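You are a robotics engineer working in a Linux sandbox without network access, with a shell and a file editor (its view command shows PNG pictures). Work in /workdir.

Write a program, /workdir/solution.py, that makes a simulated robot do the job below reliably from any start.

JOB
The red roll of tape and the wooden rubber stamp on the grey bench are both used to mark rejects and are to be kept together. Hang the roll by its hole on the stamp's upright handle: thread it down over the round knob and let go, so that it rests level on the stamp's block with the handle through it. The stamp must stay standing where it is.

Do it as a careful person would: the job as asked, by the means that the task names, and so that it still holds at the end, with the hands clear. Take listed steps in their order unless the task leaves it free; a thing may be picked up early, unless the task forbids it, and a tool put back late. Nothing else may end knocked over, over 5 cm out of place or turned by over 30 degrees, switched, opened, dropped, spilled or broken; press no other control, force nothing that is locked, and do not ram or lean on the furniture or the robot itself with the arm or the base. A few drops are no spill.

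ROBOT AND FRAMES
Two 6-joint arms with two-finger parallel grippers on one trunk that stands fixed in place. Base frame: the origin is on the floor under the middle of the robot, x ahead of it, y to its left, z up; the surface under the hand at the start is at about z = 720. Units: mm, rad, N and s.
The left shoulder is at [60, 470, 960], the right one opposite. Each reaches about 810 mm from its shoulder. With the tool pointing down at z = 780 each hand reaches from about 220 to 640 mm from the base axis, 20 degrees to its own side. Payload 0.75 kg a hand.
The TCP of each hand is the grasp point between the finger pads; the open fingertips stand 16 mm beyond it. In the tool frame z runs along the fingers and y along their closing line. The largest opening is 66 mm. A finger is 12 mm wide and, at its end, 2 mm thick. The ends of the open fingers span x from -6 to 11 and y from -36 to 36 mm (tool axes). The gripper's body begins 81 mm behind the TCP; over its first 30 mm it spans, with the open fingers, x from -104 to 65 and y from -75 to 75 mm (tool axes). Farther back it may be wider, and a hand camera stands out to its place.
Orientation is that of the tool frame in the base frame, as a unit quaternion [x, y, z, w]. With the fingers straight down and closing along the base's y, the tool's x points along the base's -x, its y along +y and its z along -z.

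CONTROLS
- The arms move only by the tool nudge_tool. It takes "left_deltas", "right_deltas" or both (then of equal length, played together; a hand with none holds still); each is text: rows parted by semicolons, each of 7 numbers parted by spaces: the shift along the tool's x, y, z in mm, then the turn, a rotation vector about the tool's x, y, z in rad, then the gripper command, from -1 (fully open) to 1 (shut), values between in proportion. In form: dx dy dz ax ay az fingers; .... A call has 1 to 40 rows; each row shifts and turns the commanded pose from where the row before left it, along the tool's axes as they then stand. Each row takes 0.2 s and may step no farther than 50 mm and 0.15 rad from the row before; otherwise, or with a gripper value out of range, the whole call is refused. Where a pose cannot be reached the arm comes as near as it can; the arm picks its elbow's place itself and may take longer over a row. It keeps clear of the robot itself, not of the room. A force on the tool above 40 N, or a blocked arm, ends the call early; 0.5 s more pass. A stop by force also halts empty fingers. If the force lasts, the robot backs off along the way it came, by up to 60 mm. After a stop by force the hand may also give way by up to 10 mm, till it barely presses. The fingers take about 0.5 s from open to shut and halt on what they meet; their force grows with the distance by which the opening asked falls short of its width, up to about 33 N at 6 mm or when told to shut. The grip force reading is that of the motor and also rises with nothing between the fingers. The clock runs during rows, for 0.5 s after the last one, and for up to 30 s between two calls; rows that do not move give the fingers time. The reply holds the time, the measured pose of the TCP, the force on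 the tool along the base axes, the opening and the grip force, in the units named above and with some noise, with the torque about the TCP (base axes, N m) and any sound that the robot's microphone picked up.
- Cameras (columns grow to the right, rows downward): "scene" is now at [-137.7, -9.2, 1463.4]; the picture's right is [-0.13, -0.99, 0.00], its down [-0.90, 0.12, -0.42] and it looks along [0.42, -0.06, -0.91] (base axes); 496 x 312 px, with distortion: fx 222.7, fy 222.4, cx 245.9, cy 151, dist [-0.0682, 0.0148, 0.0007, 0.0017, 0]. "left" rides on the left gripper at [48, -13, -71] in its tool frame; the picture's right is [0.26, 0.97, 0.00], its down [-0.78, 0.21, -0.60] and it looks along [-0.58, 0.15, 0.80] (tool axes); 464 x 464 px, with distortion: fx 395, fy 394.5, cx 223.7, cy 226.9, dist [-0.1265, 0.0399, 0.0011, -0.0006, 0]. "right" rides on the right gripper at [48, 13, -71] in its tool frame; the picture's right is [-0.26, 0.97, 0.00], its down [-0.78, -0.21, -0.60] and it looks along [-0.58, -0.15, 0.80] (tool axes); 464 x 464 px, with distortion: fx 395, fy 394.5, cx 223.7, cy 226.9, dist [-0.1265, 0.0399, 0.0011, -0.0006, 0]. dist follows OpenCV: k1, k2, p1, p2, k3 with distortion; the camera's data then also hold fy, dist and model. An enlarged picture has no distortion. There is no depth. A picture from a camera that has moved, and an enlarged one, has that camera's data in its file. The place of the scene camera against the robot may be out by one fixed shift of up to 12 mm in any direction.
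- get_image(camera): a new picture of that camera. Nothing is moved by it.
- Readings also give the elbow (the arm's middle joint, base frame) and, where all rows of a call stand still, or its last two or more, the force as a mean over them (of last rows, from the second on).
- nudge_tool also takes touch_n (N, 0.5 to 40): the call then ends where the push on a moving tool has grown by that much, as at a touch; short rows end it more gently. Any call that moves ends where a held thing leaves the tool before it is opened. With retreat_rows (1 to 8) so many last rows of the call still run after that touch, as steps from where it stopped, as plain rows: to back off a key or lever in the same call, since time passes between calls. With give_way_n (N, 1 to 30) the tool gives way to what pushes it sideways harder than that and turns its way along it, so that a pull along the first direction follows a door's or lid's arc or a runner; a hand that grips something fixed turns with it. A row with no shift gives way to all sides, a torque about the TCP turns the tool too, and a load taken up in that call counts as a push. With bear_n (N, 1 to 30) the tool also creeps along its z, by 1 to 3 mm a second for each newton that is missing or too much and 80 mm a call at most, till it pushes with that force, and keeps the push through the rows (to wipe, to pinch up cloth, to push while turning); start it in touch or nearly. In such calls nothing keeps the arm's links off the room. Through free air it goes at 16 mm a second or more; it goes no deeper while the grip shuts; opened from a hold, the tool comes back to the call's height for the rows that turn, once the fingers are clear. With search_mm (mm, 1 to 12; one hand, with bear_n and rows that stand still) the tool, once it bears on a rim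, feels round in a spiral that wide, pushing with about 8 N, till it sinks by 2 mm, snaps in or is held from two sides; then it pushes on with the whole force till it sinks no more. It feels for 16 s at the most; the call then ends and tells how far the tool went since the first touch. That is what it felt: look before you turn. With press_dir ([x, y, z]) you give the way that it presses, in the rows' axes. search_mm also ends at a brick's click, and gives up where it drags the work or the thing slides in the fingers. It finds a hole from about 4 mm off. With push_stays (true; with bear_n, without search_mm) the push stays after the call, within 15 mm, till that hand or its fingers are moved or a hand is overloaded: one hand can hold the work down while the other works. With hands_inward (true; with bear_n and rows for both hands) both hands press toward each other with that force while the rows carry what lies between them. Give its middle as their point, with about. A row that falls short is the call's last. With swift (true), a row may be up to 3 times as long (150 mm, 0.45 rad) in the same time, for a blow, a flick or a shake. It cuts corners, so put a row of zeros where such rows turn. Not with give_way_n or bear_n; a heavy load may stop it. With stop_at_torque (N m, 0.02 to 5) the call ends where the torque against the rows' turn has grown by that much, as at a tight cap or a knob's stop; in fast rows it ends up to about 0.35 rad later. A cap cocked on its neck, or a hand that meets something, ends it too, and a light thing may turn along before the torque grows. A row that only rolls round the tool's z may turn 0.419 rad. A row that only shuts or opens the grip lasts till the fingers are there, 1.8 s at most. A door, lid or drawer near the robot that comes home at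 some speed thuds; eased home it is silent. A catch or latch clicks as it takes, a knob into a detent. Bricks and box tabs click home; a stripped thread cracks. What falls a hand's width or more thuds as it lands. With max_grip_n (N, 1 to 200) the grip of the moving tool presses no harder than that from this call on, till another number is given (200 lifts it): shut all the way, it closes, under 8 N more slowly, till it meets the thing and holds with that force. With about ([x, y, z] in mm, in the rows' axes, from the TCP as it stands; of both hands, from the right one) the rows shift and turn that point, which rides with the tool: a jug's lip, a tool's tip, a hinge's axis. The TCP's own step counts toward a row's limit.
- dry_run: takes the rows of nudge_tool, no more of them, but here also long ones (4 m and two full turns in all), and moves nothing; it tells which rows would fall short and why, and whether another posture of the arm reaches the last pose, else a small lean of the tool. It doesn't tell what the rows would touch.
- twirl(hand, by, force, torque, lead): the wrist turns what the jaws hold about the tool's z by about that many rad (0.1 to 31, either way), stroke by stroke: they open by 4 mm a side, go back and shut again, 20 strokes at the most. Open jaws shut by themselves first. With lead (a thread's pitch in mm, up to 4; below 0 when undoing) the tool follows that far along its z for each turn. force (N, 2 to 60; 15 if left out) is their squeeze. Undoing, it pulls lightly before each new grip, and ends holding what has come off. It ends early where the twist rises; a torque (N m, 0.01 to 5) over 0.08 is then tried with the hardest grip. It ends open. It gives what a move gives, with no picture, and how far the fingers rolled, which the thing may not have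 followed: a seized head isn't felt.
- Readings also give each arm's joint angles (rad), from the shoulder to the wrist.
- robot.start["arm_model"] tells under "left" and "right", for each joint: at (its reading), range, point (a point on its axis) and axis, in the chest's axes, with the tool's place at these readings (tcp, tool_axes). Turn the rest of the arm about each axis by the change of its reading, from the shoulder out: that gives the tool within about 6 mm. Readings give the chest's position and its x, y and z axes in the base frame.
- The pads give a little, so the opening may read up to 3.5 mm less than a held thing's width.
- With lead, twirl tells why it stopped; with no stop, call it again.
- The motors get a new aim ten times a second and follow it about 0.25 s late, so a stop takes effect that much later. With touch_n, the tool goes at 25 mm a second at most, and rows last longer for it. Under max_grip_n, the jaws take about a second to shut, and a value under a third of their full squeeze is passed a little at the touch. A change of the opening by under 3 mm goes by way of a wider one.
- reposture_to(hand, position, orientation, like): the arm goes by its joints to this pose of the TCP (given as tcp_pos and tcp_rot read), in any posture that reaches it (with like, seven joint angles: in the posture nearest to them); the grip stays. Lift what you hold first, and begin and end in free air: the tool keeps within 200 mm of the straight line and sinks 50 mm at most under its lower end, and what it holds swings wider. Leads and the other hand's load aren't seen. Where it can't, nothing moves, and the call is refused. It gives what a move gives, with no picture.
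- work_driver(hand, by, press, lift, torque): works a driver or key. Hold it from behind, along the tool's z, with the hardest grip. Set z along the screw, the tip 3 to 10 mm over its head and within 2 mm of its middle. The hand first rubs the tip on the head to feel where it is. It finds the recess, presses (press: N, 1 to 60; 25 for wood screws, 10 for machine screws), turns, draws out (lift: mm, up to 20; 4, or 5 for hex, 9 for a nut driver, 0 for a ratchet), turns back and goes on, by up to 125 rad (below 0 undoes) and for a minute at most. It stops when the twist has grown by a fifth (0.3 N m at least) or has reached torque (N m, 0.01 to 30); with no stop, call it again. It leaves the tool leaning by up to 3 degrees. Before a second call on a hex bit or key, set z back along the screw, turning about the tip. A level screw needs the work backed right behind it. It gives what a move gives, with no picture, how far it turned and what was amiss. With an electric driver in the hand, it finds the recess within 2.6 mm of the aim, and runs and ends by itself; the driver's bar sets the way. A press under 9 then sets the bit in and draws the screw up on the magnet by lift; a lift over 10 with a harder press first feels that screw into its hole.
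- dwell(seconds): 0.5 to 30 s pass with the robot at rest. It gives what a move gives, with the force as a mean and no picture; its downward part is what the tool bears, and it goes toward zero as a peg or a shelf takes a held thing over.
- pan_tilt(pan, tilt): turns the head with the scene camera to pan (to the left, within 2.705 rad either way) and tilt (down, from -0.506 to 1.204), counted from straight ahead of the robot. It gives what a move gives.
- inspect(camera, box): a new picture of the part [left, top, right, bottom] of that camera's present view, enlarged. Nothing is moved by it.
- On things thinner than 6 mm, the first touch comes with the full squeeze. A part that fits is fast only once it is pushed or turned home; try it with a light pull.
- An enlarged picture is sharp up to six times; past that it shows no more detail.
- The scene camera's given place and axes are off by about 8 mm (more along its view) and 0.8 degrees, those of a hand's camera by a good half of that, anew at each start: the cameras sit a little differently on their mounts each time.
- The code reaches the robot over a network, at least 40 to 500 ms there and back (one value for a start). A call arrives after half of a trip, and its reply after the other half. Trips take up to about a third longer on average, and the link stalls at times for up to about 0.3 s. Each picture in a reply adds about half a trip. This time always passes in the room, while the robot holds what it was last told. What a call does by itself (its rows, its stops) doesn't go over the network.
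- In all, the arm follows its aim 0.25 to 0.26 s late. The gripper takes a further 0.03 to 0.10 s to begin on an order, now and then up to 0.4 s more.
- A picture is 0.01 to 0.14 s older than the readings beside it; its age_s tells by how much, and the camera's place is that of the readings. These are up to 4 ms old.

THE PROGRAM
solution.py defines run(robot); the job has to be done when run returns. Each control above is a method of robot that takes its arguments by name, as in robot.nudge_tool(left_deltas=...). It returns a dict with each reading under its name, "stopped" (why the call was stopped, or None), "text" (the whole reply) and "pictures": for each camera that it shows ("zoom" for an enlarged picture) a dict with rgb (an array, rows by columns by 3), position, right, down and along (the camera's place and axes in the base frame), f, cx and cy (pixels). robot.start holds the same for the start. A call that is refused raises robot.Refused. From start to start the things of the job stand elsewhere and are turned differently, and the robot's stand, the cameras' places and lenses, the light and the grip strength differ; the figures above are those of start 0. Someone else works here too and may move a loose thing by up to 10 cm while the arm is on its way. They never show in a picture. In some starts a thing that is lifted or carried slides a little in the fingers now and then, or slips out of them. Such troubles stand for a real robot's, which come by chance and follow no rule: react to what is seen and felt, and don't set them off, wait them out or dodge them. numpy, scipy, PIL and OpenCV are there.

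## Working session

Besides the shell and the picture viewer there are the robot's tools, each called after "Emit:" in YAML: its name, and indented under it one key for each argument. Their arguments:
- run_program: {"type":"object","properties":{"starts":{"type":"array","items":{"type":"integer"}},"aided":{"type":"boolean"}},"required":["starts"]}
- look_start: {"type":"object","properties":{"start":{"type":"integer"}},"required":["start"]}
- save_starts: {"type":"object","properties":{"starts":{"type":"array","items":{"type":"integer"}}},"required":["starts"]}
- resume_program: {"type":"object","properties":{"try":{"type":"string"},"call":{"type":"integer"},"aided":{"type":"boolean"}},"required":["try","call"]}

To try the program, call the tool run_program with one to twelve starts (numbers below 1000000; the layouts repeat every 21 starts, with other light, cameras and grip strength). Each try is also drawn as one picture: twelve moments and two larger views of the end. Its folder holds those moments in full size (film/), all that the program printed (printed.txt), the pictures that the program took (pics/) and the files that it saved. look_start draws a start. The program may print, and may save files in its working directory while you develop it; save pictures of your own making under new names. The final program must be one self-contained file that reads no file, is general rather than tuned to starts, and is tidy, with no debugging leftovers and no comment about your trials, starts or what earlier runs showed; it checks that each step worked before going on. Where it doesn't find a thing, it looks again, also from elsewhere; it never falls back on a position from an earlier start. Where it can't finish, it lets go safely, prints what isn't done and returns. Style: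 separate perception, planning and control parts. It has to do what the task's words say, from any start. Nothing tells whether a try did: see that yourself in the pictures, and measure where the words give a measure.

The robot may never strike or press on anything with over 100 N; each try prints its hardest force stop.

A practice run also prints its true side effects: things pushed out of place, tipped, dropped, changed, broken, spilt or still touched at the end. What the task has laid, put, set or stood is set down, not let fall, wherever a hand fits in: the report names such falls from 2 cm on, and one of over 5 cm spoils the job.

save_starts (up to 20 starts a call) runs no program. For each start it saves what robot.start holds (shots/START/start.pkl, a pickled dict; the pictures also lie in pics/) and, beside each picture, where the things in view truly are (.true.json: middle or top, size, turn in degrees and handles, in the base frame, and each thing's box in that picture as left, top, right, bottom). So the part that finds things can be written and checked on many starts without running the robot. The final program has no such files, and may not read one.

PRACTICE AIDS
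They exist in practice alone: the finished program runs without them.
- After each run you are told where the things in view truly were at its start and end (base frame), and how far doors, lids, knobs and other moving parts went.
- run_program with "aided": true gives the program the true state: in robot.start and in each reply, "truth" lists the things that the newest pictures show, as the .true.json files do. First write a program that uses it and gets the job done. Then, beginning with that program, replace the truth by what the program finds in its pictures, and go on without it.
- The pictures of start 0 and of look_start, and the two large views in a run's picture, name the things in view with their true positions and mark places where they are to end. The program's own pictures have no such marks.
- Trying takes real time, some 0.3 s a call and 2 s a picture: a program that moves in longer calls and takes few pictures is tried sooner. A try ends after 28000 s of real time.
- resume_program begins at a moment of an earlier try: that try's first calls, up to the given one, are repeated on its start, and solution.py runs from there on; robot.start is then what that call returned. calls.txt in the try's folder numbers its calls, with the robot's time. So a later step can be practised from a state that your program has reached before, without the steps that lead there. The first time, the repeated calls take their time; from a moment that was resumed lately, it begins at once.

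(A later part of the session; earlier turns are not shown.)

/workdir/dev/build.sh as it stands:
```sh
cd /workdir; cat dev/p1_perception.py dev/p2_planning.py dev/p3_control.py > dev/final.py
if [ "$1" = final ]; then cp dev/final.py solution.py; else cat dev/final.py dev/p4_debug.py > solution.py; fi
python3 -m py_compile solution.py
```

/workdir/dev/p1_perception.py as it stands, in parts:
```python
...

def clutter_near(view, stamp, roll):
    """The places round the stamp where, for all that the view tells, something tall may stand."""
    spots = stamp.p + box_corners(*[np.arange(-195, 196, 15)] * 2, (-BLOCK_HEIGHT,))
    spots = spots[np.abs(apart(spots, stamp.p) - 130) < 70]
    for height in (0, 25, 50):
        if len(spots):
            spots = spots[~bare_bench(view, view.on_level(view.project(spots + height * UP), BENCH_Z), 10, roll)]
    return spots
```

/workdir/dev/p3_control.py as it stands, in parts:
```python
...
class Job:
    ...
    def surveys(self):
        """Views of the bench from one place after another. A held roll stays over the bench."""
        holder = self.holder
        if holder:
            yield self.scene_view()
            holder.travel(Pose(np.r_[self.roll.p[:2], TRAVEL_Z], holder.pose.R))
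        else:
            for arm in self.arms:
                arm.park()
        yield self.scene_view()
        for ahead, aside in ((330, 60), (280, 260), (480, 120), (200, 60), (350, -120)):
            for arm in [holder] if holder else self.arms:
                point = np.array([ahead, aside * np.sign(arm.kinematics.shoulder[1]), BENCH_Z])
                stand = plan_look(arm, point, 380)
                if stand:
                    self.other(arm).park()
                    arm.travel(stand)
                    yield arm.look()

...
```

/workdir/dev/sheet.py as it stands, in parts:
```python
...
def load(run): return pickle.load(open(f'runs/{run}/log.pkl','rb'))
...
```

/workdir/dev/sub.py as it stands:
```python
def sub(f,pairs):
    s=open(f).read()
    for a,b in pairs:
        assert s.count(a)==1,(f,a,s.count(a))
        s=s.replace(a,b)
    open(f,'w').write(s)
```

```bash
cd /workdir; cat dev/p2_planning.py; cat dev/p4_debug.py
```

```text
# ======================================================================================
# Planning
# ======================================================================================

TRAVEL_Z = 860.0  # the TCP's height for moves across the bench
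GRIP_DEPTH = 14.0  # how far the fingertips reach down the roll's wall
GRASP_OPENING, NARROW_OPENING = 32.0, 22.0  # at the latter, the wall just cannot wedge between the fingers
LEANS = np.radians([20.0, 28.0])  # of the roll as it is threaded
OFFSET = 2.5  # of the roll across the block toward its pinched side, as room for the inner finger
HOVER_HEIGHT = HANDLE_HEIGHT + 43  # of the roll over the block, as it comes to the knob
LEANING_REACH = 85.0  # from the stamp to the middle of what the leaning hand's outer finger overhangs
MOST_SLANT = np.radians(10)  # a thing that seems to slant more than this really does
RELAY_COST = 2.0  # of passing the roll from hand to hand, on the scale of awkwardness()

# In the tool's frame: balls (x, y, z, radius) that enclose the hand, and the lowest points of its camera.
HAND_BALLS = np.array([[0, 30, -15, 40], [0, -30, -15, 40], [0, 38, -80, 55], [0, -38, -80, 55],
                       [60, 0, -80, 25], [-100, 0, -115, 35]], float)
CAMERA_POINTS = np.array([[45.0, 0, -50], [70, 0, -60]])
PLATE_FRONT, PLATE_TOP = 160.0, 830.0  # of the robot's own plate, which the hands must keep clear of


class Kinematics:
    """One arm's joints, from the model that the robot reports."""
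    JOINTS = [0, 1, 3, 4, 5, 6]

    def __init__(self, start, side):
        model = start["arm_model"][side]
        chest = Pose(np.array(start["chest position"]), np.array(start["chest axes"]).T)
        self.at = np.array(model["at"])[self.JOINTS]
        self.points = chest.apply(np.array(model["point"])[self.JOINTS])
        self.axes = unit(np.array(model["axis"])[self.JOINTS] @ chest.R.T)
        self.tool = chest @ Pose(np.array(model["tcp"]), np.array(model["tool_axes"]).T)
        self.tool.R = Rotation.from_matrix(self.tool.R).as_matrix()
        self.shoulder = self.points[1]
        self.reach = np.linalg.norm(np.diff(self.points[[1, 2, 4]], axis=0), axis=1).sum()  # of the wrist
        # Keep off the stops, the stretched elbow and the straight wrist.
        self.low, self.high = (np.array(model["range"])[self.JOINTS] + [0.15, -0.15]).T
        self.low[2:5] = 0.3, -1.3, 0.25
        self.high[3] = 1.3

    def forward(self, q):
        """The tool's pose and the Jacobian."""
        link = Pose(np.zeros(3), np.eye(3))
        points, axes = [], []
        for point, axis, R in zip(self.points, self.axes, turn(self.axes * (q - self.at)[:, None])):
            points.append(link.apply(point))
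            axes.append(link.R @ axis)
            link = link @ Pose(point - R @ point, R)
        tool = link @ self.tool
        return tool, np.hstack([np.cross(axes, tool.p - np.array(points)), axes]).T

    def inverse(self, pose, q):
        """Joint angles for the pose, found from q on, or None."""
        for _ in range(25):
            tool, jacobian = self.forward(q)
            error = np.r_[pose.p - tool.p, turn_vector(pose.R @ tool.R.T)]
            step = np.linalg.lstsq(jacobian, error, rcond=None)[0]
            if np.abs(step).max() < 1e-4:
                return q + step
            q = q + step / max(1.0, np.abs(step[:5]).max() / 0.4)
        return None

    def posture(self, pose):
        """Joint angles within the comfortable range for the pose, or None."""
        wrist = pose.apply([0, 0, -np.linalg.norm(self.tool.p - self.points[4])])
        if np.linalg.norm(wrist - self.shoulder) > self.reach:
            return None
        seed = self.at.copy()
        seed[5] += turn_vector(pose.R @ self.tool.R.T) @ self.axes[5]
        q = self.inverse(pose, seed)
        if q is None:
            return None
        q[5] = (q[5] + np.pi) % (2 * np.pi) - np.pi
        return q if ((self.low < q) & (q < self.high)).all() else None


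def awkwardness(arm, tool):
    """What speaks against a pose: strained joints, the hand near the plate or far ahead, a snag met there."""
    tool = arm.as_read(tool)
    balls, radii = tool.apply(HAND_BALLS[:, :3]), HAND_BALLS[:, 3]
    room = (np.linalg.norm(np.maximum(balls[:, ::2] - [PLATE_FRONT, PLATE_TOP], 0), axis=1) - radii).min()
    q = arm.kinematics.posture(tool) if room > 2 else None
    if q is None:
        return np.inf
    strain = 5 * max(0, 0.8 - q[2]) + 2 * max(0, abs(q[5]) - 2.2) + 2 * max(0, 0.6 - q[4])
    snags = sum(np.linalg.norm(snag.p - tool.p) + 60 * turn_between(snag.R, tool.R) < 50 for snag in arm.snags)
    return strain + max(0, 20 - room) / 8 + ((balls[:, 0] + radii).max() - tool.p[0]) / 200 + 3 * snags


def cheapest(options):
    """The best of some (cost, plan) pairs as such a pair; the plan is None if none is feasible."""
    return min((o for o in options if np.isfinite(o[0])), key=lambda o: o[0], default=(np.inf, None))


def behind_plate(point, eye):
    """Does the robot's own plate hide a thing at that point from the eye, wholly or in part?"""
    share = (eye[2] - PLATE_TOP) / (eye[2] - point[2])
    return eye[0] + share * (point[0] - ROLL_RADIUS - eye[0]) < PLATE_FRONT + 20


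def plan_look(arm, point, distance, like=None):
    """A pose, turned like the given one if possible, whose camera sees the point past the fingers."""
    aim = np.array([-0.3 * np.sign(arm.camera.p[1]), -0.3, 1.0] if arm.grip else [0.0, -0.2, 1.0])
    like = (like or arm.pose).R
    options = []
    for tip in (0.0, 0.3, 0.6):
        for R in [like] + [turn(yaw * UP) @ TOOL_DOWN for yaw in np.arange(12) * np.pi / 6]:
            R = turn(unit(np.cross(point - arm.kinematics.shoulder, UP)) * tip) @ R
            camera = Pose(np.zeros(3), R) @ arm.camera
            tool = Pose(point - camera.apply(distance * unit(aim)), R)
            tool = tool.shifted(camera.R @ aim * min(0, (TRAVEL_Z - 10 - tool.p[2]) / (camera.R @ aim)[2]))
            hidden = behind_plate(point, tool.apply(arm.camera.p))
            options.append((awkwardness(arm, tool) + turn_between(like, R) + 3 * hidden, tool))
        best = cheapest(options)[1]
        if best:
            return best
    return None


def roll_frame(centre, normal, toward_grip):
    """The roll's frame: z through its hole, y toward the place where it is pinched."""
    x = unit(np.cross(toward_grip, normal))
    return Pose(np.array(centre, float), np.column_stack([x, np.cross(normal, x), normal]))


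def grip_of(roll, tool):
    """The roll's frame in the tool's."""
    normal = roll.axis * -np.sign(roll.axis @ tool.axis)
    return tool.inverse() @ roll_frame(roll.p, normal, tool.apply(FINGERTIP) - roll.p)


def pinch(arm, tip=0.0):
    """The grip to aim for, with the roll on the camera's side and the tool tipped about its y."""
    side = np.sign(arm.camera.p[1])
    normal = turn([0, tip, 0]) @ -UP
    centre = FINGERTIP + [0, side * WALL_RADIUS, 0] + normal * (GRIP_DEPTH - ROLL_HALF_HEIGHT)
    return roll_frame(centre, normal, [0, -side, 0])


def grasp_pose(roll, bearing, grip):
    return roll_frame(roll.p, roll.axis, heading(bearing)) @ grip.inverse()


def room_to_stamp(tool, opening, stamp):
    """The least distance from the fingers' backs and the camera to the stamp."""
    if stamp is None:
        return np.inf
    corners = FingersShape(opening).corners
    share = np.linspace(0, 1, 15)[:, None, None]
    edges = corners[:4] + share * (corners[4:] - corners[:4])
    backs = np.concatenate([edges[:, [1, 3]], edges[:, [1, 3]].mean(1, keepdims=True)], 1).reshape(-1, 3)
    points = (stamp.inverse() @ tool).apply(np.vstack([backs, backs * [1, -1, 1], CAMERA_POINTS]))
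    handle = np.linalg.norm(points[:, None] - np.outer(STAMP.balls[:, 0], UP), axis=2) - STAMP.balls[:, 1]
    block = (np.abs(points + BLOCK_HEIGHT * UP) - [BLOCK_HALF_LENGTH, BLOCK_HALF_WIDTH, BLOCK_HEIGHT]).max(1)
    return min(handle.min(), block.min())


def threaded(roll, stamp):
    """Is the handle in the roll's hole?"""
    return apart(roll.p, stamp.p) < HOLE_RADIUS - 3


@dataclass
class Grasp:
    """How the roll is picked up: the pinched place's bearing, the grip, and the tool's outward lean."""
    bearing: float
    grip: Pose
    lean: float
    opening: float

    def tool_pose(self, roll):
        R = turn([-self.lean * np.sign(self.grip.p[1]), 0, 0])
        return grasp_pose(roll, self.bearing, self.grip) @ Pose(FINGERTIP - R @ FINGERTIP, R)


def plan_grasp(arm, roll, stamp):
    """Cost and Grasp. On the stamp, the fingers come in leaning and nearly shut, off the block's ends."""
    to_shoulder = arm.kinematics.shoulder - roll.p
    on_stamp = threaded(roll, stamp)
    leans, opening = ((0.0, 0.15, 0.3), NARROW_OPENING) if on_stamp else ((0.0,), GRASP_OPENING)
    offsets = np.linspace(-np.pi, np.pi, 32 if on_stamp else 16, endpoint=False)
    for tips in ((0.0,), (-0.25, 0.25), (-0.5, 0.5)):
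        options = []
        for tip, lean, offset in product(tips, leans, offsets):
            grasp = Grasp(np.arctan2(to_shoulder[1], to_shoulder[0]) + offset, pinch(arm, tip), lean, opening)
            tool = grasp.tool_pose(roll)
            room = room_to_stamp(tool, opening, stamp)
            if room > 0:
                strain = max(awkwardness(arm, tool), awkwardness(arm, tool.shifted(100 * UP)))
                crowding = max(0, 25 - room) / 25 + max(0, 6 - room) / 3
                crowding += on_stamp * 4 * (heading(grasp.bearing) @ stamp.R[:, 0]) ** 2
                options.append((strain + crowding + 0.2 * abs(offset) + 8 * abs(tip) + 20 * lean ** 2, grasp))
        cost, grasp = cheapest(options)
        if grasp:
            break
    return cost, grasp


def plan_lift(tool, grip, stamp):
    """The poses that lift a roll just pinched. On the stamp: off the block, then centred on the handle."""
    roll = tool @ grip
    if not threaded(roll, stamp):
        return [tool.shifted(20 * UP)]
    return [tool.shifted((stamp.p + height * UP - roll.p) * [share, share, 1])
            for share, height in ((0.3, 24), (1.0, 29))]


def sound(grip):
    """Do the fingers still hold the wall deeply and squarely enough to thread the roll?"""
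    fingertip = grip.inverse().apply(FINGERTIP)
    return ROLL_HALF_HEIGHT - fingertip[2] > 7 and angle_between(grip.axis, -UP) < 0.6


@dataclass
class Threading:
    """How the roll goes over the handle: the pinched place's bearing in the stamp's frame, and the lean."""
    bearing: float
    lean: float

    def roll_pose(self, stamp, height):
        """The roll about the handle, pinched side low, its middle that high over the block."""
        out = heading(self.bearing)
        normal = UP * np.cos(self.lean) + out * np.sin(self.lean)
        return stamp @ roll_frame([0, OFFSET * out[1], height], normal, out)

    @property
    def seat(self):
        """The height of the roll's middle at which it meets the block."""
        roll = self.roll_pose(Pose(np.zeros(3), np.eye(3)), 0)
        corners = box_corners((-1, 1), (-1, 1), (0,)) * [BLOCK_HALF_LENGTH - 1, BLOCK_HALF_WIDTH - 1, 0]
        return (ROLL_HALF_HEIGHT + roll.inverse().apply(corners)[:, 2].max()) / np.cos(self.lean)


def plan_threading(arm, stamp, grip, clutter):
    """Cost and Threading. If possible, the hand stands across the block and leans over bare bench."""
    for lean in LEANS:
        options = []
        for bearing in np.arange(24) * np.pi / 12:
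            way = Threading(bearing, lean)
            strain = max(awkwardness(arm, way.roll_pose(stamp, height) @ grip.inverse())
                         for height in (ROLL_HALF_HEIGHT, HOVER_HEIGHT))
            beneath = apart(clutter, stamp.apply(LEANING_REACH * heading(bearing))) < 40
            crowding = min(2, 0.3 * beneath.sum())
            options.append((strain + crowding + 4 * abs(np.cos(bearing)) + 15 * (lean - LEANS[0]), way))
        cost, way = cheapest(options)
        if way:
            break
    return cost, way


def plan_spot(view, giver, grip, taker, roll, stamp):
    """A bare spot where one arm can set the roll down and the taker pick it up, or None."""
    nearest = min(roll.p[0], stamp.p[0]) - 60
    spots = box_corners(np.arange(nearest, nearest + 260, 20), np.arange(-300, 301, 20), (BENCH_Z,))
    stretch = np.maximum(*(apart(spots, arm.kinematics.shoulder) for arm in (giver, taker)))
    costs = (np.maximum(stretch - 550, 0) + np.maximum(140 - apart(spots, stamp.p), 0)
             + np.maximum(PLATE_FRONT + 130 - spots[:, 0], 0) + 0.1 * apart(spots, roll.p))
    spots = spots[np.argsort(costs)]
    spots = spots[apart(spots, stamp.p) > 100][:150]
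    for spot in spots[bare_bench(view, spots, ROLL_RADIUS + 20, None if giver.grip else roll)][:8]:
        lying = Pose(spot + ROLL_HALF_HEIGHT * UP, np.eye(3))
        if plan_set_down(giver, lying, grip, stamp) is not None and plan_grasp(taker, lying, stamp)[1]:
            return lying
    return None


def plan_set_down(arm, lying, grip, stamp):
    """The bearing of the pinched place with which the arm can lay the roll there, or None."""
    options = []
    for bearing in np.arange(16) * np.pi / 8:
        tool = grasp_pose(lying, bearing, grip)
        crowding = max(0, 30 - room_to_stamp(tool, GRASP_OPENING, stamp)) / 8
        strain = max(awkwardness(arm, tool), awkwardness(arm, tool.shifted(100 * UP)))
        options.append((strain + crowding + 0.3 * turn_between(arm.pose.R, tool.R), bearing))
    return cheapest(options)[1]


def hangs_level(roll, stamp):
    """Does the stamp stand, and the roll rest level on its block with the handle through it?"""
    seated = abs(roll.p[2] - stamp.p[2] - ROLL_HALF_HEIGHT) < 8
    level = angle_between(roll.axis, stamp.axis) < np.radians(7)
    return threaded(roll, stamp) and seated and level and angle_between(stamp.axis, UP) < MOST_SLANT


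# ---- development only ----
import pickle as _pk, traceback as _tb
np.set_printoptions(precision=1, suppress=True, linewidth=200)
_LOG=[]; _T={}; _N=[0,0]
class _Spy:
    def __init__(s,r): s._r=r; s.start=r.start; s.Refused=r.Refused; _LOG.append(('start',{},r.start)); _note(r.start)
    def __getattr__(s,n):
        f=getattr(s._r,n)
        def g(**k):
            r=f(**k); _LOG.append((n,k,r)); _note(r); _N[0]+=1; _N[1]=r.get('clock',_N[1]); return r
        return g
def _note(r):
    for x in r.get('truth') or []:
        if x['name'].startswith(('roll','rubber')):
            k=x['name'][:2]; _T[k]=x
def _truth():
    if len(_T)<2: return ''
    a,b=_T['ro'],_T['ru']; R=turn(np.radians(b['yaw'])*UP)
    return f"T rel{R.T@(np.array(a['centre'])-b['centre']+[0,0,22])} tilt {a['tilt']} st{b['centre']} {b['tilt']}"
_F=open('dbg.txt','w'); _print=print
def _say(*a): _print(f'[{_N[0]} {_N[1]:.0f}s]',*a,file=_F,flush=True)
def print(*a): _print(*a); _say(*a)
ROLL.name='roll'; STAMP.name='stamp'
_run=run; _track=track; _find=find; _st=still_there; _sf=sight_fingers; _cg=Job.check_grip; _mv=Arm.move; _hl=hangs_level; _cmp=compare
_last=[None]
def compare(*a):
    _last[0]=_cmp(*a); return _last[0]
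def _s(s): return 'None' if s is None else f'{s.pose.p} ax{np.degrees(s.pose.axis[:2])} m{s.match:.2f} o{s.overlap:.2f} s{s.shown:.2f} sd{s.spread[:3].max():.1f}/{np.degrees(s.spread[3:5].max()):.1f}'
def track(shape,*a):
    _last[0]=None; s=_track(shape,*a); _say('track',shape.name,_s(s),'' if s else _s(_last[0])); return s
def find(shape,*a):
    s=_find(shape,*a); _say('find',shape.name,_s(s)); return s
def sight_fingers(v,t,o):
    s=_sf(v,t,o); _say('fingers',s and t.inverse().apply(s.p)); return s
def hangs_level(r,s):
    _say('RESULT',s.inverse().apply(r.p),np.degrees(angle_between(r.axis,s.axis)).round(1),_truth()); return _hl(r,s)
def still_there(*a):
    r=_st(*a); _say('still',r,round(_last[0].overlap,2)); return r
def _tvec():
    return np.array(_T['ro']['centre'])-_T['ru']['centre']+[0,0,22] if len(_T)==2 else np.full(3,np.nan)
def _c(self,*a,**k):
    v=_cg(self,*a,**k); h=self.holder; r=h.pose@h.grip; rel=''
    if self.stamp and apart(r.p,self.stamp.p)<90:
        o=unit(r.R[:,1]*[1,1,0]); M=np.array([np.cross(o,UP),o,UP]); e=M@(r.p-self.stamp.p)
        rel=f"REL {e} err {e-M@_tvec()} lean {np.degrees(angle_between(r.axis,UP)):.1f} st {_T.get('ru',{}).get('centre')} {_T.get('ru',{}).get('tilt')}"
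    _say('   grip',h.grip.p,np.degrees(h.grip.axis[:2]),'w',h.opening,'Troll',_T.get('ro',{}).get('centre'),_T.get('ro',{}).get('tilt'),rel); return v
def _m(self,pose,*a,**k):
    n=_N[0]; _mv(self,pose,*a,**k); _say('move',self.side,pose.p,'err',self.pose.p-pose.p,'b',(self.bias*1e3).round().astype(int),'T',[(x['centre'],x['tilt']) for x in _T.values()] if pose.p[2]<815 else '')
Job.check_grip=_c; Arm.move=_m
def run(robot):
    try: _run(_Spy(robot))
    except Exception: print(_tb.format_exc())
    finally: _pk.dump(_LOG,open('log.pkl','wb'))
```

```bash
cd /workdir; PYTHONPATH=dev python3 - <<'E'
from sub import sub
sub('dev/p3_control.py',[("((330, 60), (280, 260), (480, 120), (200, 60), (350, -120))","((330, 60), (260, 260), (210, 60), (480, 120), (350, -120))")])
sub('dev/p1_perception.py',[(".any(1)\n\n\n\ndef clutter_near",".any(1)\n\n\ndef clutter_near")])
E
sh dev/build.sh; cat runs/044_start134/dbg.txt | cut -c1-200 | head -150; cat runs/044_start134/calls.txt | sed -n 45,70p | cut -c1-150
```

```text
[0 0s] fingers [ 4.3  2.4 -5.6]
[0 0s] fingers None
[1 4s] move left [330.1 376.1 990. ] err [-1.2 -0.2  0.7] b [ 10   5  -3 -17  -1  10] T 
[2 6s] move right [ 329.9 -375.9  990. ] err [-3.4  1.7  1.7] b [ -5  10  -4  -7  -6 -10] T 
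[5 8s] find roll [ 238.7 -214.1  740.9] ax[ 2.1 -0.6] m1.00 o0.91 s0.68 sd3.8/1.3
[5 8s] find stamp [355.9 115.6 707.8] ax[-0.1 -0.1] m0.97 o0.87 s0.95 sd5.3/0.7
[9 21s] move right [ 234.  -257.2  850. ] err [ 1.6 -1.6 -3.2] b [ -2  -2  -4   4  -1 -11] T 
[10 21s] fingers None
[10 21s] find roll [ 248.6 -202.2  728.6] ax[-0.4  0.7] m0.97 o0.97 s0.97 sd0.3/0.5
[11 24s] move right [ 221.1 -229.1  850. ] err [ 1.5 -0.6 -0.1] b [ -1  -4  -1  12  -3 -10] T 
[12 24s] fingers [-3.   1.2  0.6]
[12 24s] find roll [ 249.4 -205.1  728.9] ax[-0.3  0.6] m0.86 o0.96 s0.97 sd0.3/0.4
[14 29s] move right [ 278.6 -220.8  860. ] err [-0.4  1.8  0.7] b [ -4  -5   3   8  -5 -10] T 
[15 30s] move right [ 278.6 -220.8  810. ] err [-0.8 -1.4 -0. ] b [ 0 -2 -1  1 -6 -2] T [([248.0, -205.0, 729.0], 0), ([333.0, 123.0, 759.0], 0)]
[16 30s] track roll [ 248.  -203.3  729.1] ax[-0.1  0.1] m0.92 o0.98 s0.72 sd0.2/0.3 
[17 33s] move right [ 277.8 -220.2  785.1] err [ 1.3 -0.5  0.3] b [ 3 -3  1  2 -8  6] T [([248.0, -205.0, 729.0], 0), ([333.0, 123.0, 759.0], 0)]
[18 33s] track roll [ 247.8 -203.3  729.3] ax[-0.2 -0.1] m0.90 o0.97 s0.65 sd0.2/0.3 
[19 36s] move right [ 277.7 -220.2  766.3] err [-0.8 -0.9 -1.1] b [ 3 -6  0  3 -9  0] T [([248.0, -205.0, 729.0], 0), ([333.0, 123.0, 759.0], 0)]
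[20 36s] track roll [ 247.5 -203.7  729.6] ax[-0.1 -0.1] m0.84 o0.96 s0.60 sd0.2/0.3 
[21 38s] move right [ 277.4 -220.6  752.6] err [0.  0.3 0.8] b [  3  -4   1   4 -13  -5] T [([248.0, -205.0, 729.0], 0), ([333.0, 123.0, 759.0], 0)]
[22 38s] track roll [ 247.5 -203.9  729.9] ax[-0.  -0.1] m0.81 o0.95 s0.51 sd0.2/0.2 
[23 41s] move right [ 277.3 -220.8  740.9] err [0.2 0.8 0.4] b [  3  -2   1   4 -10  -4] T [([248.0, -205.0, 729.0], 0), ([333.0, 123.0, 759.0], 0)]
[24 41s] track roll [ 247.4 -203.9  730. ] ax[ 0.  -0.1] m0.77 o0.93 s0.46 sd0.2/0.2 
[26 45s] move right [ 277.1 -220.5  760.8] err [ 0.9  0.5 -0.5] b [  2  -4   2  10  -6 -12] T [([250.0, -204.0, 749.0], 0), ([333.0, 123.0, 759.0], 0)]
[27 45s] track roll [ 248.1 -203.1  749. ] ax[-0.4 -0.1] m0.69 o0.91 s0.44 sd0.0/0.0 
[27 45s] track roll [ 248.9 -202.8  749.3] ax[-0.6 -0.7] m0.88 o0.94 s0.45 sd0.2/0.3 
[27 45s]    grip [ 2.8 33.6 10.7] [ 0.6 -0.2] w 11.5 Troll [250.0, -204.0, 749.0] 0 
[28 49s] move right [ 277.9 -220.   860. ] err [-1.  -0.2  0.8] b [ 1  2 -3  8 -2 -3] T 
[29 52s] move right [337.  -29.4 839.8] err [-0.1 -0.9 -8.3] b [  2 -17   3   6  -3  -3] T 
[30 52s] track roll [304.4 -20.9 820.6] ax[0.5 0.6] m0.93 o0.96 s0.46 sd0.0/0.0 
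[30 52s] track roll [304.3 -21.  820.8] ax[0.7 0.9] m0.93 o0.96 s0.45 sd0.2/0.3 
[30 52s]    grip [ 2.8 33.6 10.7] [ 0.6 -0.2] w 11.5 Troll [305.0, -23.0, 821.0] 2 
[31 55s] move right [336.9 -29.4 774.8] err [-0.4  0.1  0.4] b [  2 -19   9   4 -12   0] T [([304.0, -22.0, 765.0], 1), ([333.0, 123.0, 759.0], 0)]
[32 55s] track roll [304.2 -20.2 764.1] ax[0.2 0.2] m0.95 o0.94 s0.44 sd0.0/0.0 
[32 55s] track roll [304.2 -20.3 764.2] ax[0.5 0.5] m0.95 o0.95 s0.44 sd0.2/0.3 
[32 55s]    grip [ 2.8 33.6 10.7] [ 0.6 -0.2] w 11.5 Troll [304.0, -22.0, 765.0] 1 
[33 57s] move right [336.9 -29.4 751.8] err [-0.8 -1.3  0.3] b [  2 -13  -3   3  -6   4] T [([304.0, -23.0, 741.0], 1), ([333.0, 123.0, 759.0], 0)]
[34 57s] track roll [303.7 -21.6 741. ] ax[-0. -0.] m0.87 o0.93 s0.43 sd0.0/0.0 
[34 57s] track roll [303.6 -21.6 741. ] ax[0.2 0.1] m0.87 o0.92 s0.43 sd0.2/0.3 
[34 57s]    grip [ 2.8 33.6 10.7] [ 0.6 -0.2] w 11.5 Troll [304.0, -23.0, 741.0] 1 
[35 60s] move right [336.9 -29.4 738.8] err [0.3 1.3 1.6] b [  2 -13   4   8 -11   4] T [([305.0, -21.0, 730.0], 1), ([333.0, 123.0, 759.0], 0)]
[37 63s] move right [337.5 -27.6 746.3] err [1.2 1.8 0.7] b [  2 -15   4   8 -10  -2] T [([305.0, -21.0, 729.0], 0), ([333.0, 123.0, 759.0], 0)]
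[38 65s] move right [337.5 -27.6 753.3] err [-0.6 -0.4 -1.4] b [  1 -15  -1   8  -5  -1] T [([305.0, -21.0, 729.0], 0), ([333.0, 123.0, 759.0], 0)]
[39 67s] move right [337.4 -27.5 770.3] err [0.5 0.6 0.9] b [  1 -12  -4   9   2  -1] T [([305.0, -21.0, 729.0], 0), ([333.0, 123.0, 759.0], 0)]
[40 69s] move right [337.4 -27.4 800.3] err [ 0.   0.1 -1.8] b [  0 -16  -3  11   4  -3] T [([305.0, -21.0, 729.0], 0), ([333.0, 123.0, 759.0], 0)]
[41 71s] move right [337.4 -27.3 860. ] err [-0.2 -0.5  0.8] b [  0 -12  -8  12   6  -4] T 
[43 77s] move right [ 329.9 -375.9  990. ] err [0.8 2.4 8.3] b [ 6  4  5 -7  0 13] T 
[44 81s] move left [282.7 -54.  850. ] err [ 0.8 -1.2 -6.7] b [  2 -21  24   6 -13   2] T 
[45 81s] find roll [303.  -29.7 726.7] ax[-1.1  2.1] m0.93 o0.96 s0.98 sd0.3/0.6
[47 86s] move left [277.6  -0.2 860. ] err [-3.2  4.3 -0.8] b [ 0 -7 -3  6 -4 -7] T 
[48 87s] move left [277.6  -0.2 808.4] err [ 1.8 -2.1  2.1] b [ 0 -7  4  5 -3 -4] T [([305.0, -21.0, 729.0], 0), ([333.0, 123.0, 759.0], 0)]
[49 87s] track roll [301.6 -25.3 727.7] ax[ 0.2 -0. ] m0.99 o0.97 s0.62 sd0.2/0.4 
[50 90s] move left [278.4  -0.  783.7] err [-0.5  1.8 -0.7] b [ 0 -3 -6  5  2 -2] T [([223.0, 3.0, 729.0], 0), ([333.0, 123.0, 759.0], 0)]
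[51 90s] track roll None [297.6 -18.6 732.3] ax[ 0.1 -0.1] m0.49 o0.00 s0.00 sd2.9/0.6
[51 90s] find roll None
[52 92s] move left [277.3   2.2 788.6] err [ 0.8  0.4 -2.8] b [  0 -10  -6  10   3  -5] T [([223.0, 3.0, 729.0], 0), ([333.0, 123.0, 759.0], 0)]
[53 94s] move left [277.3   2.2 795.6] err [ 0.4 -0.5 -0.1] b [  0 -12  -5   9   2  -5] T [([223.0, 3.0, 729.0], 0), ([333.0, 123.0, 759.0], 0)]
[54 96s] move left [277.3   2.2 812.6] err [ 0.9 -2.3  2.3] b [ 0 -8 -4  7 10 -4] T [([223.0, 3.0, 729.0], 0), ([333.0, 123.0, 759.0], 0)]
[55 98s] move left [277.3   2.2 842.6] err [-1.  -0.1  0.7] b [ 0 -8 -2  6  4 -4] T 
[56 100s] Setback: the roll has moved.
[57 103s] move left [330.1 376.1 990. ] err [-0.7 -1.   3. ] b [  9   4  -4 -13   6  12] T 
[60 105s] find roll None
[61 110s] move left [215.1  40.4 997.5] err [-2.3 -0.7 -2.7] b [-3 -5  1  3 -1 -2] T 
[62 110s] find roll None
[63 114s] move left [330.1 376.1 990. ] err [-2.3 -1.7  2.1] b [  0  13 -10 -13   7   4] T 
[64 117s] move right [219.7 -36.8 990.6] err [-2.  -2.5 -9. ] b [ -2  -2 -16   7   8   0] T 
[65 117s] find roll None
[66 122s] move right [ 329.9 -375.9  990. ] err [4.1 1.7 4.1] b [ 4 -5  1 -4  6  1] T 
[67 124s] move left [164.  239.6 997. ] err [ 1.9 -1.4 -3.1] b [-10  -4  -7   5  11 -10] T 
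[68 124s] find roll None
[69 128s] move left [330.1 376.1 990. ] err [-0.8  3.6  1.4] b [ 15   1  -7 -15   1  19] T 
[70 130s] move right [ 171.8 -232.6  991.1] err [ 0.4 -5.5 -3.8] b [  6  -1 -16   6   6   5] T 
[71 130s] find roll None
[72 134s] move right [ 329.9 -375.9  990. ] err [0.2 2.  1.1] b [  2  -3 -10   4   2   3] T 
[73 137s] move left [369.6  98.8 999.2] err [-1.3 -4.1 -0.9] b [ 4 -9  5 -6 -2 11] T 
[74 137s] find roll None
[75 140s] move left [330.1 376.1 990. ] err [-2.4  0.1  3.3] b [  7  11  -2 -14   0  10] T 
[76 144s] move right [374.2 -90.5 991.8] err [-0.7  1.8 -1.7] b [-2 -7 -9  4  5  0] T 
[77 144s] find roll None
[78 147s] move right [ 329.9 -375.9  990. ] err [-0.2  0.1  5.7] b [  7   6  -2 -10  -3   8] T 
[79 151s] move left [ 84.2  36.7 996.8] err [ 0.3 -0.9 -8.5] b [-3 -7 -6  9  5 -5] T 
[80 151s] find roll None
[81 156s] move left [330.1 376.1 990. ] err [-1.  -1.6  1.8] b [ 4 -2 -4 -9  1  8] T 
[82 159s] move right [ 92.2 -33.6 991.3] err [ -0.7   0.  -11.3] b [ -3 -13 -13  10   7  -2] T 
[83 159s] find roll None
[84 164s] move right [ 329.9 -375.9  990. ] err [ 1.1 -0.2  4.7] b [ 8 -6 -3 -4  1  9] T 
[85 167s] move left [271.2 -35.  997.8] err [ 1.  -0.1 -1.3] b [  0   0 -12   6  10  -1] T 
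[86 167s] find roll None
[87 172s] move left [330.1 376.1 990. ] err [ 1.  -1.6  5.8] b [  8   4   3 -13  -4   8] T 
[88 176s] move right [319.7  13.9 991.6] err [-2.3  2.5 -4.6] b [ -2 -11  -9   7   9  -7] T 
[89 176s] find roll None
[89 176s] Setback: the roll is not in sight.
[90 180s] move right [ 329.9 -375.9  990. ] err [-0.1  1.5  6.8] b [-1  5 -2 -2  4  8] T 
[93 181s] find roll None
[94 186s] move left [216.9  39.1 998.1] err [-1.6 -0.7 -4.2] b [-3 -4  1  5 -2  2] T 
[95 186s] find roll None
[96 190s] move left [330.1 376.1 990. ] err [ 0.9 -0.6  2.6] b [  7   3   3 -12   1  11] T 
[97 194s] move right [219.5 -34.8 990.4] err [ 1.   0.3 -9.2] b [ -2 -16   1   4   2  -1] T 
[98 194s] find roll None
[99 198s] move right [ 329.9 -375.9  990. ] err [-1.5  0.9  4.9] b [-1  4 -2 -5  3 -4] T 
[100 201s] move left [165.3 238.9 997.4] err [-0.4  2.7 -2.6] b [-1  2 -5  3 -1  3] T 
[101 201s] find roll None
[102 204s] move left [330.1 376.1 990. ] err [ 1.1 -0.6 -0.1] b [  8   0  -4 -11   2  12] T 
[103 207s] move right [ 170.1 -232.8  990.4] err [ 0.2 -1.2 -3.6] b [ -6  -8  -4   5  -1 -12] T 
[104 207s] find roll None
[105 210s] move right [ 329.9 -375.9  990. ] err [-2.   0.   0.2] b [ -4   0 -11   0  -1  -5] T 
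[106 213s] move left [367.5  97.5 998.2] err [-0.9 -1.1  0.4] b [ 1 -3  2 -1 -3  8] T 
[107 213s] find roll None
[108 217s] move left [330.1 376.1 990. ] err [-1.2 -1.1  2.2] b [  5   7  -1 -15  -2   8] T 
[109 220s] move right [373.6 -91.8 991.7] err [ 2.4  0.5 -3.2] b [ -1 -10  -5  -1   0   0] T 
[110 220s] find roll None
[111 223s] move right [ 329.9 -375.9  990. ] err [-0.6  0.4  4.9] b [ 1  5 -3 -6 -2 -1] T 
[112 227s] move left [ 85.9  37.6 997.6] err [ 1.6 -2.3 -7.6] b [ -3 -14   4  10  -1  -3] T 
[113 227s] find roll None
[114 231s] move left [330.1 376.1 990. ] err [-1.6 -2.6  2. ] b [ 0 -3  0 -9  3  4] T 
[115 235s] move right [ 90.6 -32.  990.5] err [ 0.7  1.  -7.7] b [ -6 -13  -3  11   1 -10] T 
[116 235s] find roll None
[117 239s] move right [ 329.9 -375.9  990. ] err [-0.5  3.6  0.4] b [ -8 -10  -4  -4   7  -8] T 
[118 243s] move left [271.2 -35.  997.8] err [ 2.   1.2 -1.1] b [ 0 -8  5  4 -3 -4] T 
[119 243s] find roll None
[120 247s] move left [330.1 376.1 990. ] err [-0.6 -1.2  3.8] b [ 10   3   7 -18  -5  18] T 
[121 251s] move right [319.7  13.9 991.6] err [ 6.4 -4.5 -1.4] b [  3 -17   4   5  -3  -2] T 
[122 251s] find roll None
[122 251s] Setback: the roll is not in sight.
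[123 256s] move right [ 329.9 -375.9  990. ] err [-2.2  0.1  4.3] b [ 8  4 -1 -7 -3 16] T 
[126 257s] find roll None
[127 262s] move left [215.6  41.4 997.8] err [-1.7 -1.3 -6.9] b [-6 -8  0  7  4 -5] T 
[128 262s] find roll None
[129 266s] move left [330.1 376.1 990. ] err [1.  0.2 5.2] b [  8   1   8 -10  -2  13] T 
[130 269s] move right [220.7 -35.1 990.9] err [-1.3  2.7 -8.8] b [ -1 -15  -1   4   4  -2] T 
[131 269s] find roll None
[132 274s] move right [ 329.9 -375.9  990. ] err [-3.  -0.2  5.5] b [ 2 11 -8 -5  3  5] T 
[133 276s] move left [165.2 239.6 997.5] err [ 0.1  2.9 -4.4] b [ 2 -1 -4  5  1  5] T 
[134 276s] find roll None
[135 280s] move left [330.1 376.1 990. ] err [ 0.5 -2.6 -0.8] b [ 3 -7 -2 -8  3  5] T 
[136 282s] move right [ 169.8 -233.7  990.4] err [-0.5  0.8 -4.1] b [-11  -8  -5   9  -1 -14] T 
[137 282s] find roll None
[138 286s] move right [ 329.9 -375.9  990. ] err [-2.1 -2.8 -0.2] b [  3   4 -18  -3   4   5] T 
[139 288s] move left [368.6  96.9 998.6] err [-0.3 -0.6  2.6] b [ 0 -8  9 -5 -7  4] T 
[140 288s] find roll None
[141 292s] move left [330.1 376.1 990. ] err [-1.9  0.7  0.7] b [  5   7  -3 -12   2   7] T 
[142 295s] move right [373.6 -93.2 991.9] err [ 2.9  2.2 -1.6] b [  3 -10   0   2   1   5] T 
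[143 295s] find roll None
[144 299s] move right [ 329.9 -375.9  990. ] err [-0.8 -0.2  4.6] b [ 7  6  1 -5 -1  7] T 
[145 303s] move left [ 84.7  36.4 997. ] err [-0.4  0.2 -5. ] b [-6 -4 -5 11  1 -4] T 
[146 303s] find roll None
[147 307s] move left [330.1 376.1 990. ] err [ 2.8 -1.6  1.7] b [  8  -7   3 -14   3  15] T 
[148 311s] move right [ 91.1 -32.  990.7] err [-1.7 -0.3 -8.9] b [-4 -9 -8 10  4 -6] T 
[149 311s] find roll None
[150 315s] move right [ 329.9 -375.9  990. ] err [-2.5  1.9  1.2] b [ -2  -3 -10  -5   0  -3] T 
45 81.3 s get_image
46 83.4 s nudge_tool
47 85.5 s nudge_tool
48 87.1 s nudge_tool
49 87.5 s get_image
50 89.9 s nudge_tool
51 90.2 s get_image
52 92.1 s nudge_tool
53 93.8 s nudge_tool
54 95.6 s nudge_tool
55 97.9 s nudge_tool
56 99.5 s nudge_tool
57 103.3 s nudge_tool
58 104.7 s pan_tilt
59 105.1 s get_image
60 105.6 s inspect
61 109.5 s nudge_tool
62 109.8 s get_image
63 113.7 s nudge_tool
64 117.2 s nudge_tool
65 117.5 s get_image
66 121.6 s nudge_tool
67 124.2 s nudge_tool
68 124.5 s get_image
69 127.6 s nudge_tool
70 130.4 s nudge_tool
```

Emit:
run_program:
  starts: [134]
  aided: true

```text
start 134: the program ran to its end; ended at 154 s after 91 calls; force stops 0; side effects: none; picture: runs/045_start134/film.png
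truly, at the start (base frame, mm): roll of marking tape middle [248.0, -205.0, 729.0], turned -162.0 degrees; rubber stamp middle [333.0, 123.0, 759.0], turned 61.0 degrees; lid middle [543.0, 210.0, 930.0], turned -70.0 degrees; small white cup middle [443.0, 50.0, 759.0], turned -90.0 degrees; water bottle middle [543.0, 210.0, 826.0], turned -70.0 degrees; battery pack middle [483.0, -50.0, 731.0], turned -80.0 degrees; test button middle [492.0, -340.0, 772.0], slid to -0.0 (shut 0.0, open 4.0); circuit board middle [443.0, -170.0, 729.0], turned -86.0 degrees; flash button middle [492.0, -390.0, 772.0], slid to -0.0 (shut 0.0, open 4.0); battery pack middle [613.0, 15.0, 731.0], turned -95.0 degrees; hex key middle [518.0, -210.0, 722.0], turned -85.0 degrees; aluminium plate middle [433.0, 320.0, 721.0], turned -96.0 degrees; aluminium plate middle [533.0, 340.0, 721.0], turned -82.0 degrees; tester lid middle [628.0, -420.0, 800.0], turned to -0.0 degrees (shut 0.0, open 100.0); circuit board middle [683.0, 100.0, 729.0], turned 3.0 degrees; tester lid clamp middle [571.0, -518.0, 817.0], turned to 90.0 degrees (shut 0.0, open 90.0)
truly, at the end (base frame, mm): roll of marking tape middle [335.0, 120.0, 746.0], turned 43.0 degrees; rubber stamp middle [333.0, 123.0, 759.0], turned 61.0 degrees; lid middle [543.0, 210.0, 930.0], turned -70.0 degrees; flash button middle [492.0, -390.0, 772.0], slid to -0.0 (shut 0.0, open 4.0); test button middle [492.0, -340.0, 772.0], slid to -0.0 (shut 0.0, open 4.0); aluminium plate middle [433.0, 320.0, 721.0], turned -96.0 degrees; inspect button middle [550.0, 470.0, 787.0], slid to -0.0 (shut 0.0, open 4.0); water bottle middle [543.0, 210.0, 826.0], turned -70.0 degrees; tester lid clamp middle [571.0, -518.0, 817.0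], turned to 90.0 degrees (shut 0.0, open 90.0); aluminium plate middle [533.0, 340.0, 721.0], turned -82.0 degrees; engrave button middle [550.0, 550.0, 787.0], slid to -0.0 (shut 0.0, open 4.0); circuit board middle [443.0, -170.0, 729.0], turned -86.0 degrees; tester lid middle [628.0, -420.0, 800.0], turned to -0.0 degrees (shut 0.0, open 100.0); hex key middle [518.0, -210.0, 722.0], turned -85.0 degrees; reset button middle [630.0, 445.0, 787.0], slid to -0.0 (shut 0.0, open 4.0); sprung pin bed middle [630.0, -420.0, 768.0], slid to -0.0 (shut 0.0, open 1.0)
truly, parts that move: test button slides from 0 (shut) to 4 (open) mm: -0 at the start, -0 to -0 on the way, -0 at the end; flash button slides from 0 (shut) to 4 (open) mm: -0 at the start, -0 to -0 on the way, -0 at the end; tester lid turns from 0 (shut) to 100 (open) degrees: -0 at the start, -0 to -0 on the way, -0 at the end; tester lid clamp turns from 0 (shut) to 90 (open) degrees: 90 at the start, 90 to 90 on the way, 90 at the end; inspect button slides from 0 (shut) to 4 (open) mm: -0 at the start, -0 to -0 on the way, -0 at the end; kitchen scale tare button slides from 0 (shut) to 2 (open) mm: -0 at the start, -0 to -0 on the way, -0 at the end; sprung pin bed slides from 0 (shut) to 1 (open) mm: -0 at the start, -0 to -0 on the way, -0 at the end; engrave button slides from 0 (shut) to 4 (open) mm: -0 at the start, -0 to -0 on the way, -0 at the end
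Done: the roll rests level on the stamp's block, with the handle through it.
```

```bash
cd /workdir; grep -v "track\|grip " runs/045_start134/dbg.txt | cut -c1-200 | sed -n 22,90p
```

```text
[31 52s] move right [336.9 -29.3 776.3] err [-0.1 -0.3  0.7] b [  1 -19   7   8  -8  -1] T [([305.0, -22.0, 765.0], 1), ([333.0, 123.0, 759.0], 0)]
[33 55s] move right [336.9 -29.3 753.3] err [-0.8 -1.   0.9] b [  1 -15   2   8 -11   0] T [([304.0, -23.0, 742.0], 1), ([333.0, 123.0, 759.0], 0)]
[35 57s] move right [336.9 -29.3 740.3] err [1.1 2.6 1.2] b [  0 -15   7   9  -5   0] T [([307.0, -19.0, 729.0], 1), ([333.0, 123.0, 759.0], 0)]
[37 61s] move right [338.  -26.8 746.5] err [ 0.1 -0.1 -0.1] b [  0 -19   7   9 -17  -1] T [([307.0, -19.0, 729.0], 0), ([333.0, 123.0, 759.0], 0)]
[38 63s] move right [337.9 -26.8 753.5] err [0.5 1.  0.4] b [  0 -20  11   8 -17   0] T [([307.0, -19.0, 729.0], 0), ([333.0, 123.0, 759.0], 0)]
[39 64s] move right [337.9 -26.7 770.5] err [ 0.2  0.7 -0.2] b [  0 -15   0   7   0  -2] T [([307.0, -19.0, 729.0], 0), ([333.0, 123.0, 759.0], 0)]
[40 67s] move right [337.7 -26.6 800.5] err [-0.  -0.8 -1.8] b [  0 -19   1   7  -1  -6] T [([307.0, -19.0, 729.0], 0), ([333.0, 123.0, 759.0], 0)]
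[41 69s] move right [337.7 -27.4 860. ] err [-0.1 -0.4  1.3] b [  0 -15  -3   8   0  -6] T 
[43 74s] move right [ 329.9 -375.9  990. ] err [0.5 2.1 7.5] b [ 3  3  5 -6 -2  9] T 
[44 79s] move left [283.3 -53.7 850. ] err [ 2.8 -0.7 -7.2] b [  3 -14  13   4   0   6] T 
[45 79s] find roll [304.8 -27.4 726.5] ax[-1.1  2. ] m0.95 o0.96 s0.98 sd0.3/0.6
[47 83s] move left [279.2   1.9 860. ] err [-2.8  3.1 -1.3] b [ 1 -9  0  4 -2 -2] T 
[48 84s] move left [279.2   1.9 808.2] err [ 1.2 -1.1  2.6] b [ 2 -8  6  5 -7 -7] T [([307.0, -19.0, 729.0], 0), ([333.0, 123.0, 759.0], 0)]
[50 87s] move left [279.6   1.9 783.6] err [0.3 0.9 0.5] b [ 2 -4  1  3 -4 -2] T [([307.0, -19.0, 729.0], 0), ([333.0, 123.0, 759.0], 0)]
[52 90s] move left [279.9   1.6 764.4] err [ 0.4  1.1 -1.2] b [ 2 -4 -3  2  0  1] T [([307.0, -19.0, 729.0], 0), ([333.0, 123.0, 759.0], 0)]
[54 92s] move left [279.8   2.1 750.5] err [0.8 0.  0.6] b [ 2 -5 -1  2 -3  0] T [([307.0, -19.0, 729.0], 0), ([333.0, 123.0, 759.0], 0)]
[56 94s] move left [279.8   1.6 738.7] err [ 1.4 -0.3  0.2] b [ 2 -6  3  5 -4  2] T [([307.0, -19.0, 729.0], 0), ([333.0, 123.0, 759.0], 0)]
[59 98s] move left [281.3   0.9 758.8] err [-0.9  1.2 -4.5] b [  2 -15   4   5  -4   1] T [([307.0, -17.0, 744.0], 0), ([333.0, 123.0, 759.0], 0)]
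[61 102s] move left [279.9   2.5 860. ] err [-0.4 -1.4  1.2] b [  1 -11   1   5   4  -4] T 
[62 108s] move left [327.6 117.5 869.1] err [-1.4 -1.7  2. ] b [-2 -7  1 -1  4 -4] T 
[63 108s] find stamp [331.8 118.8 733.3] ax[-0.8 -1.1] m0.99 o0.97 s0.96 sd0.5/0.2
[64 111s] move left [361.8  94.7 847.8] err [-0.7 -0.3  0.4] b [-4 -6  1  0  3  2] T 
[65 113s] move left [361.8  94.7 835.8] err [-0.1  2.  -0. ] b [-3 -9  4  1 -8  3] T 
[67 115s] move left [362.2  95.1 824.5] err [1.3 0.  1.1] b [-3 -8  6  1 -8 -2] T 
[69 117s] move left [362.1  95.1 812.5] err [ 1.4  0.1 -1.1] b [ -3 -12   9   2  -7  -5] T [([336.0, 119.0, 815.0], 20), ([333.0, 123.0, 759.0], 0)]
[71 120s] move left [361.9  95.  795.8] err [0.7 0.9 1.6] b [-3 -7  6  2 -7 -9] T [([335.0, 120.0, 802.0], 20), ([333.0, 123.0, 759.0], 0)]
[73 122s] move left [362.2  95.3 784.3] err [-0.2  1.9 -2.3] b [ -3 -13   8   1 -13  -5] T [([334.0, 121.0, 786.0], 20), ([333.0, 123.0, 759.0], 0)]
[75 124s] move left [361.5  95.2 771.5] err [2.7 0.  2.3] b [-1 -8  8  0 -9 -3] T [([336.0, 119.0, 778.0], 19), ([333.0, 123.0, 759.0], 0)]
[76 124s] still True 0.94
[77 127s] move left [361.5  95.2 759.6] err [ 0.9  0.9 -1.1] b [-1 -9  6  0 -6 -4] T [([335.0, 120.0, 763.0], 20), ([333.0, 123.0, 759.0], 0)]
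[78 127s] still True 0.96
[79 129s] move left [361.5  95.2 747.8] err [-0.2  2.5 -0.6] b [ 0 -9  2  0 -9 -5] T [([334.0, 121.0, 752.0], 20), ([333.0, 123.0, 759.0], 0)]
[80 129s] still True 0.93
[83 135s] move left [362.6  96.7 751.8] err [ 2.3 -2.6 -0.1] b [  0 -16  18   1 -11  -2] T [([334.0, 120.0, 746.0], 0), ([333.0, 123.0, 759.0], 0)]
[84 136s] move left [363.7  96.1 758.7] err [-0.1 -0.8 -1.1] b [ -1 -13   9   4   4  -6] T [([335.0, 120.0, 746.0], 0), ([333.0, 123.0, 759.0], 0)]
[85 138s] move left [366.4  94.7 775.4] err [-1.1  1.  -0.3] b [ -1 -10   1   2   7  -5] T [([335.0, 120.0, 746.0], 0), ([333.0, 123.0, 759.0], 0)]
[86 141s] move left [371.1  92.2 805. ] err [-0.6 -0.9  0.6] b [ -1 -11   4  -1   3   0] T [([335.0, 120.0, 746.0], 0), ([333.0, 123.0, 759.0], 0)]
[87 143s] move left [370.5  91.3 860. ] err [ 0.3  0.4 -0.7] b [ -1 -12   4  -2   4   4] T 
[89 146s] move left [374.  130.3 850. ] err [-0.2  0.9  1.7] b [  0 -15  13  -4 -13  -1] T 
[90 146s] RESULT [-4.2 -2.1  6.2] 0.6 T rel[-1.7 -3.2  9. ] tilt 0 st[333.0, 123.0, 759.0] 0
[90 146s] Done: the roll rests level on the stamp's block, with the handle through it.
[91 154s] move left [330.1 376.1 990. ] err [-1.4 -0.9  2.4] b [  5   7  -1 -17   4  14] T 
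```

View /workdir/runs/045_start134/film.png

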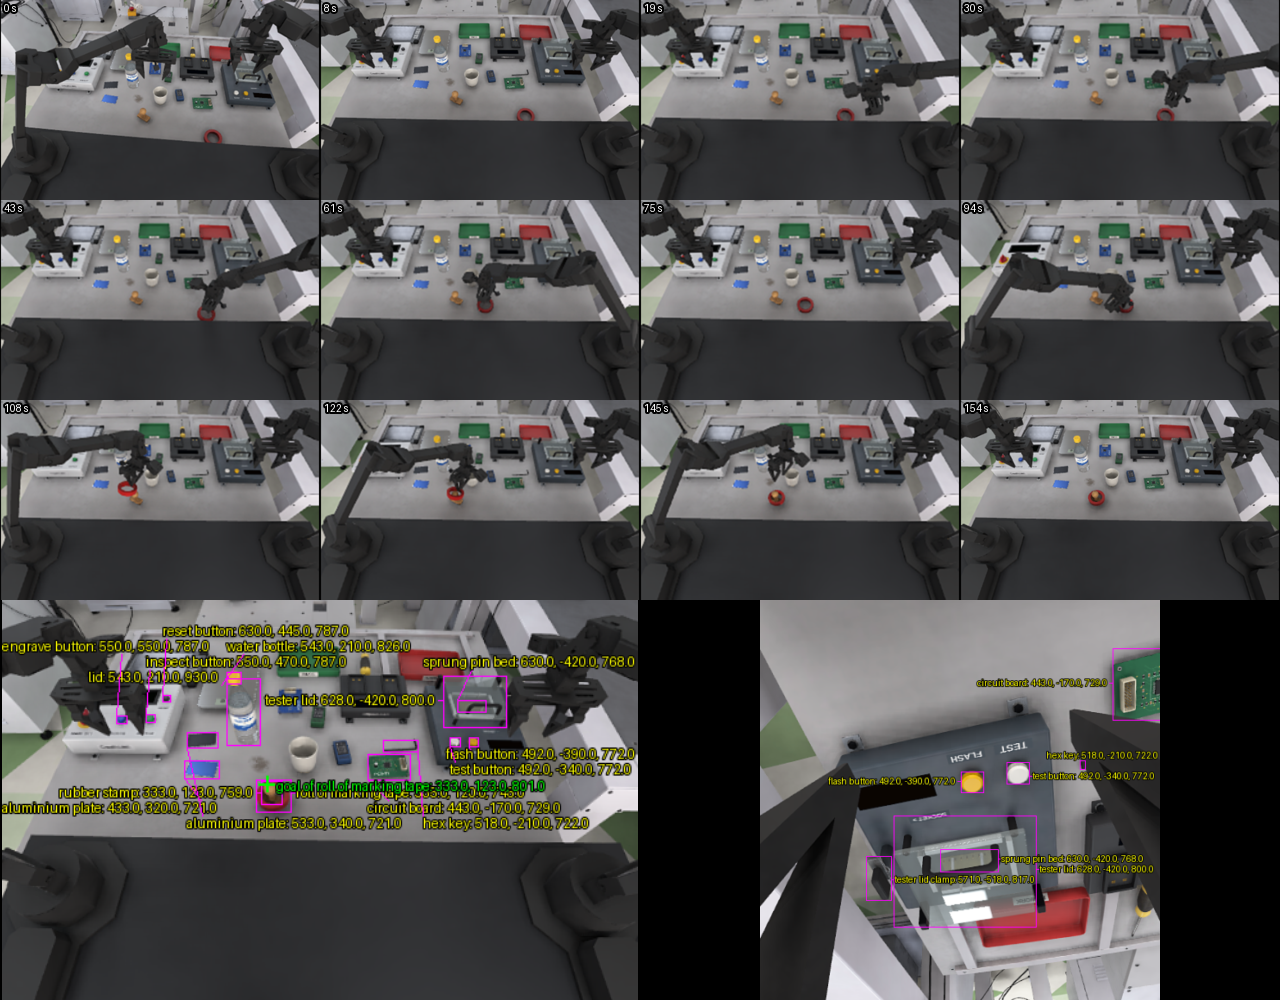

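```bash
cd /workdir; cat > dev/x_resume.py <<'E'

_run2=run
def run(robot):
    s=robot.start
    _print('start keys',list(s.keys()), list(s.get('pictures',{}).keys()))
    if 'arm_model' not in s or not all(k in s.get('pictures',{}) for k in ('left','right')):
        old=_pk.load(open('/workdir/runs/044_start134/log.pkl','rb'))[0][2]
        s.setdefault('arm_model',old['arm_model'])
        s.setdefault('pictures',{})
        for k in ('left','right'):
            s['pictures'][k]=robot.get_image(camera=k)['pictures'][k]
    _run2(robot)
E
sh dev/build.sh; cat dev/x_resume.py >> solution.py; python3 -m py_compile solution.py
```

```text
(no output)
```

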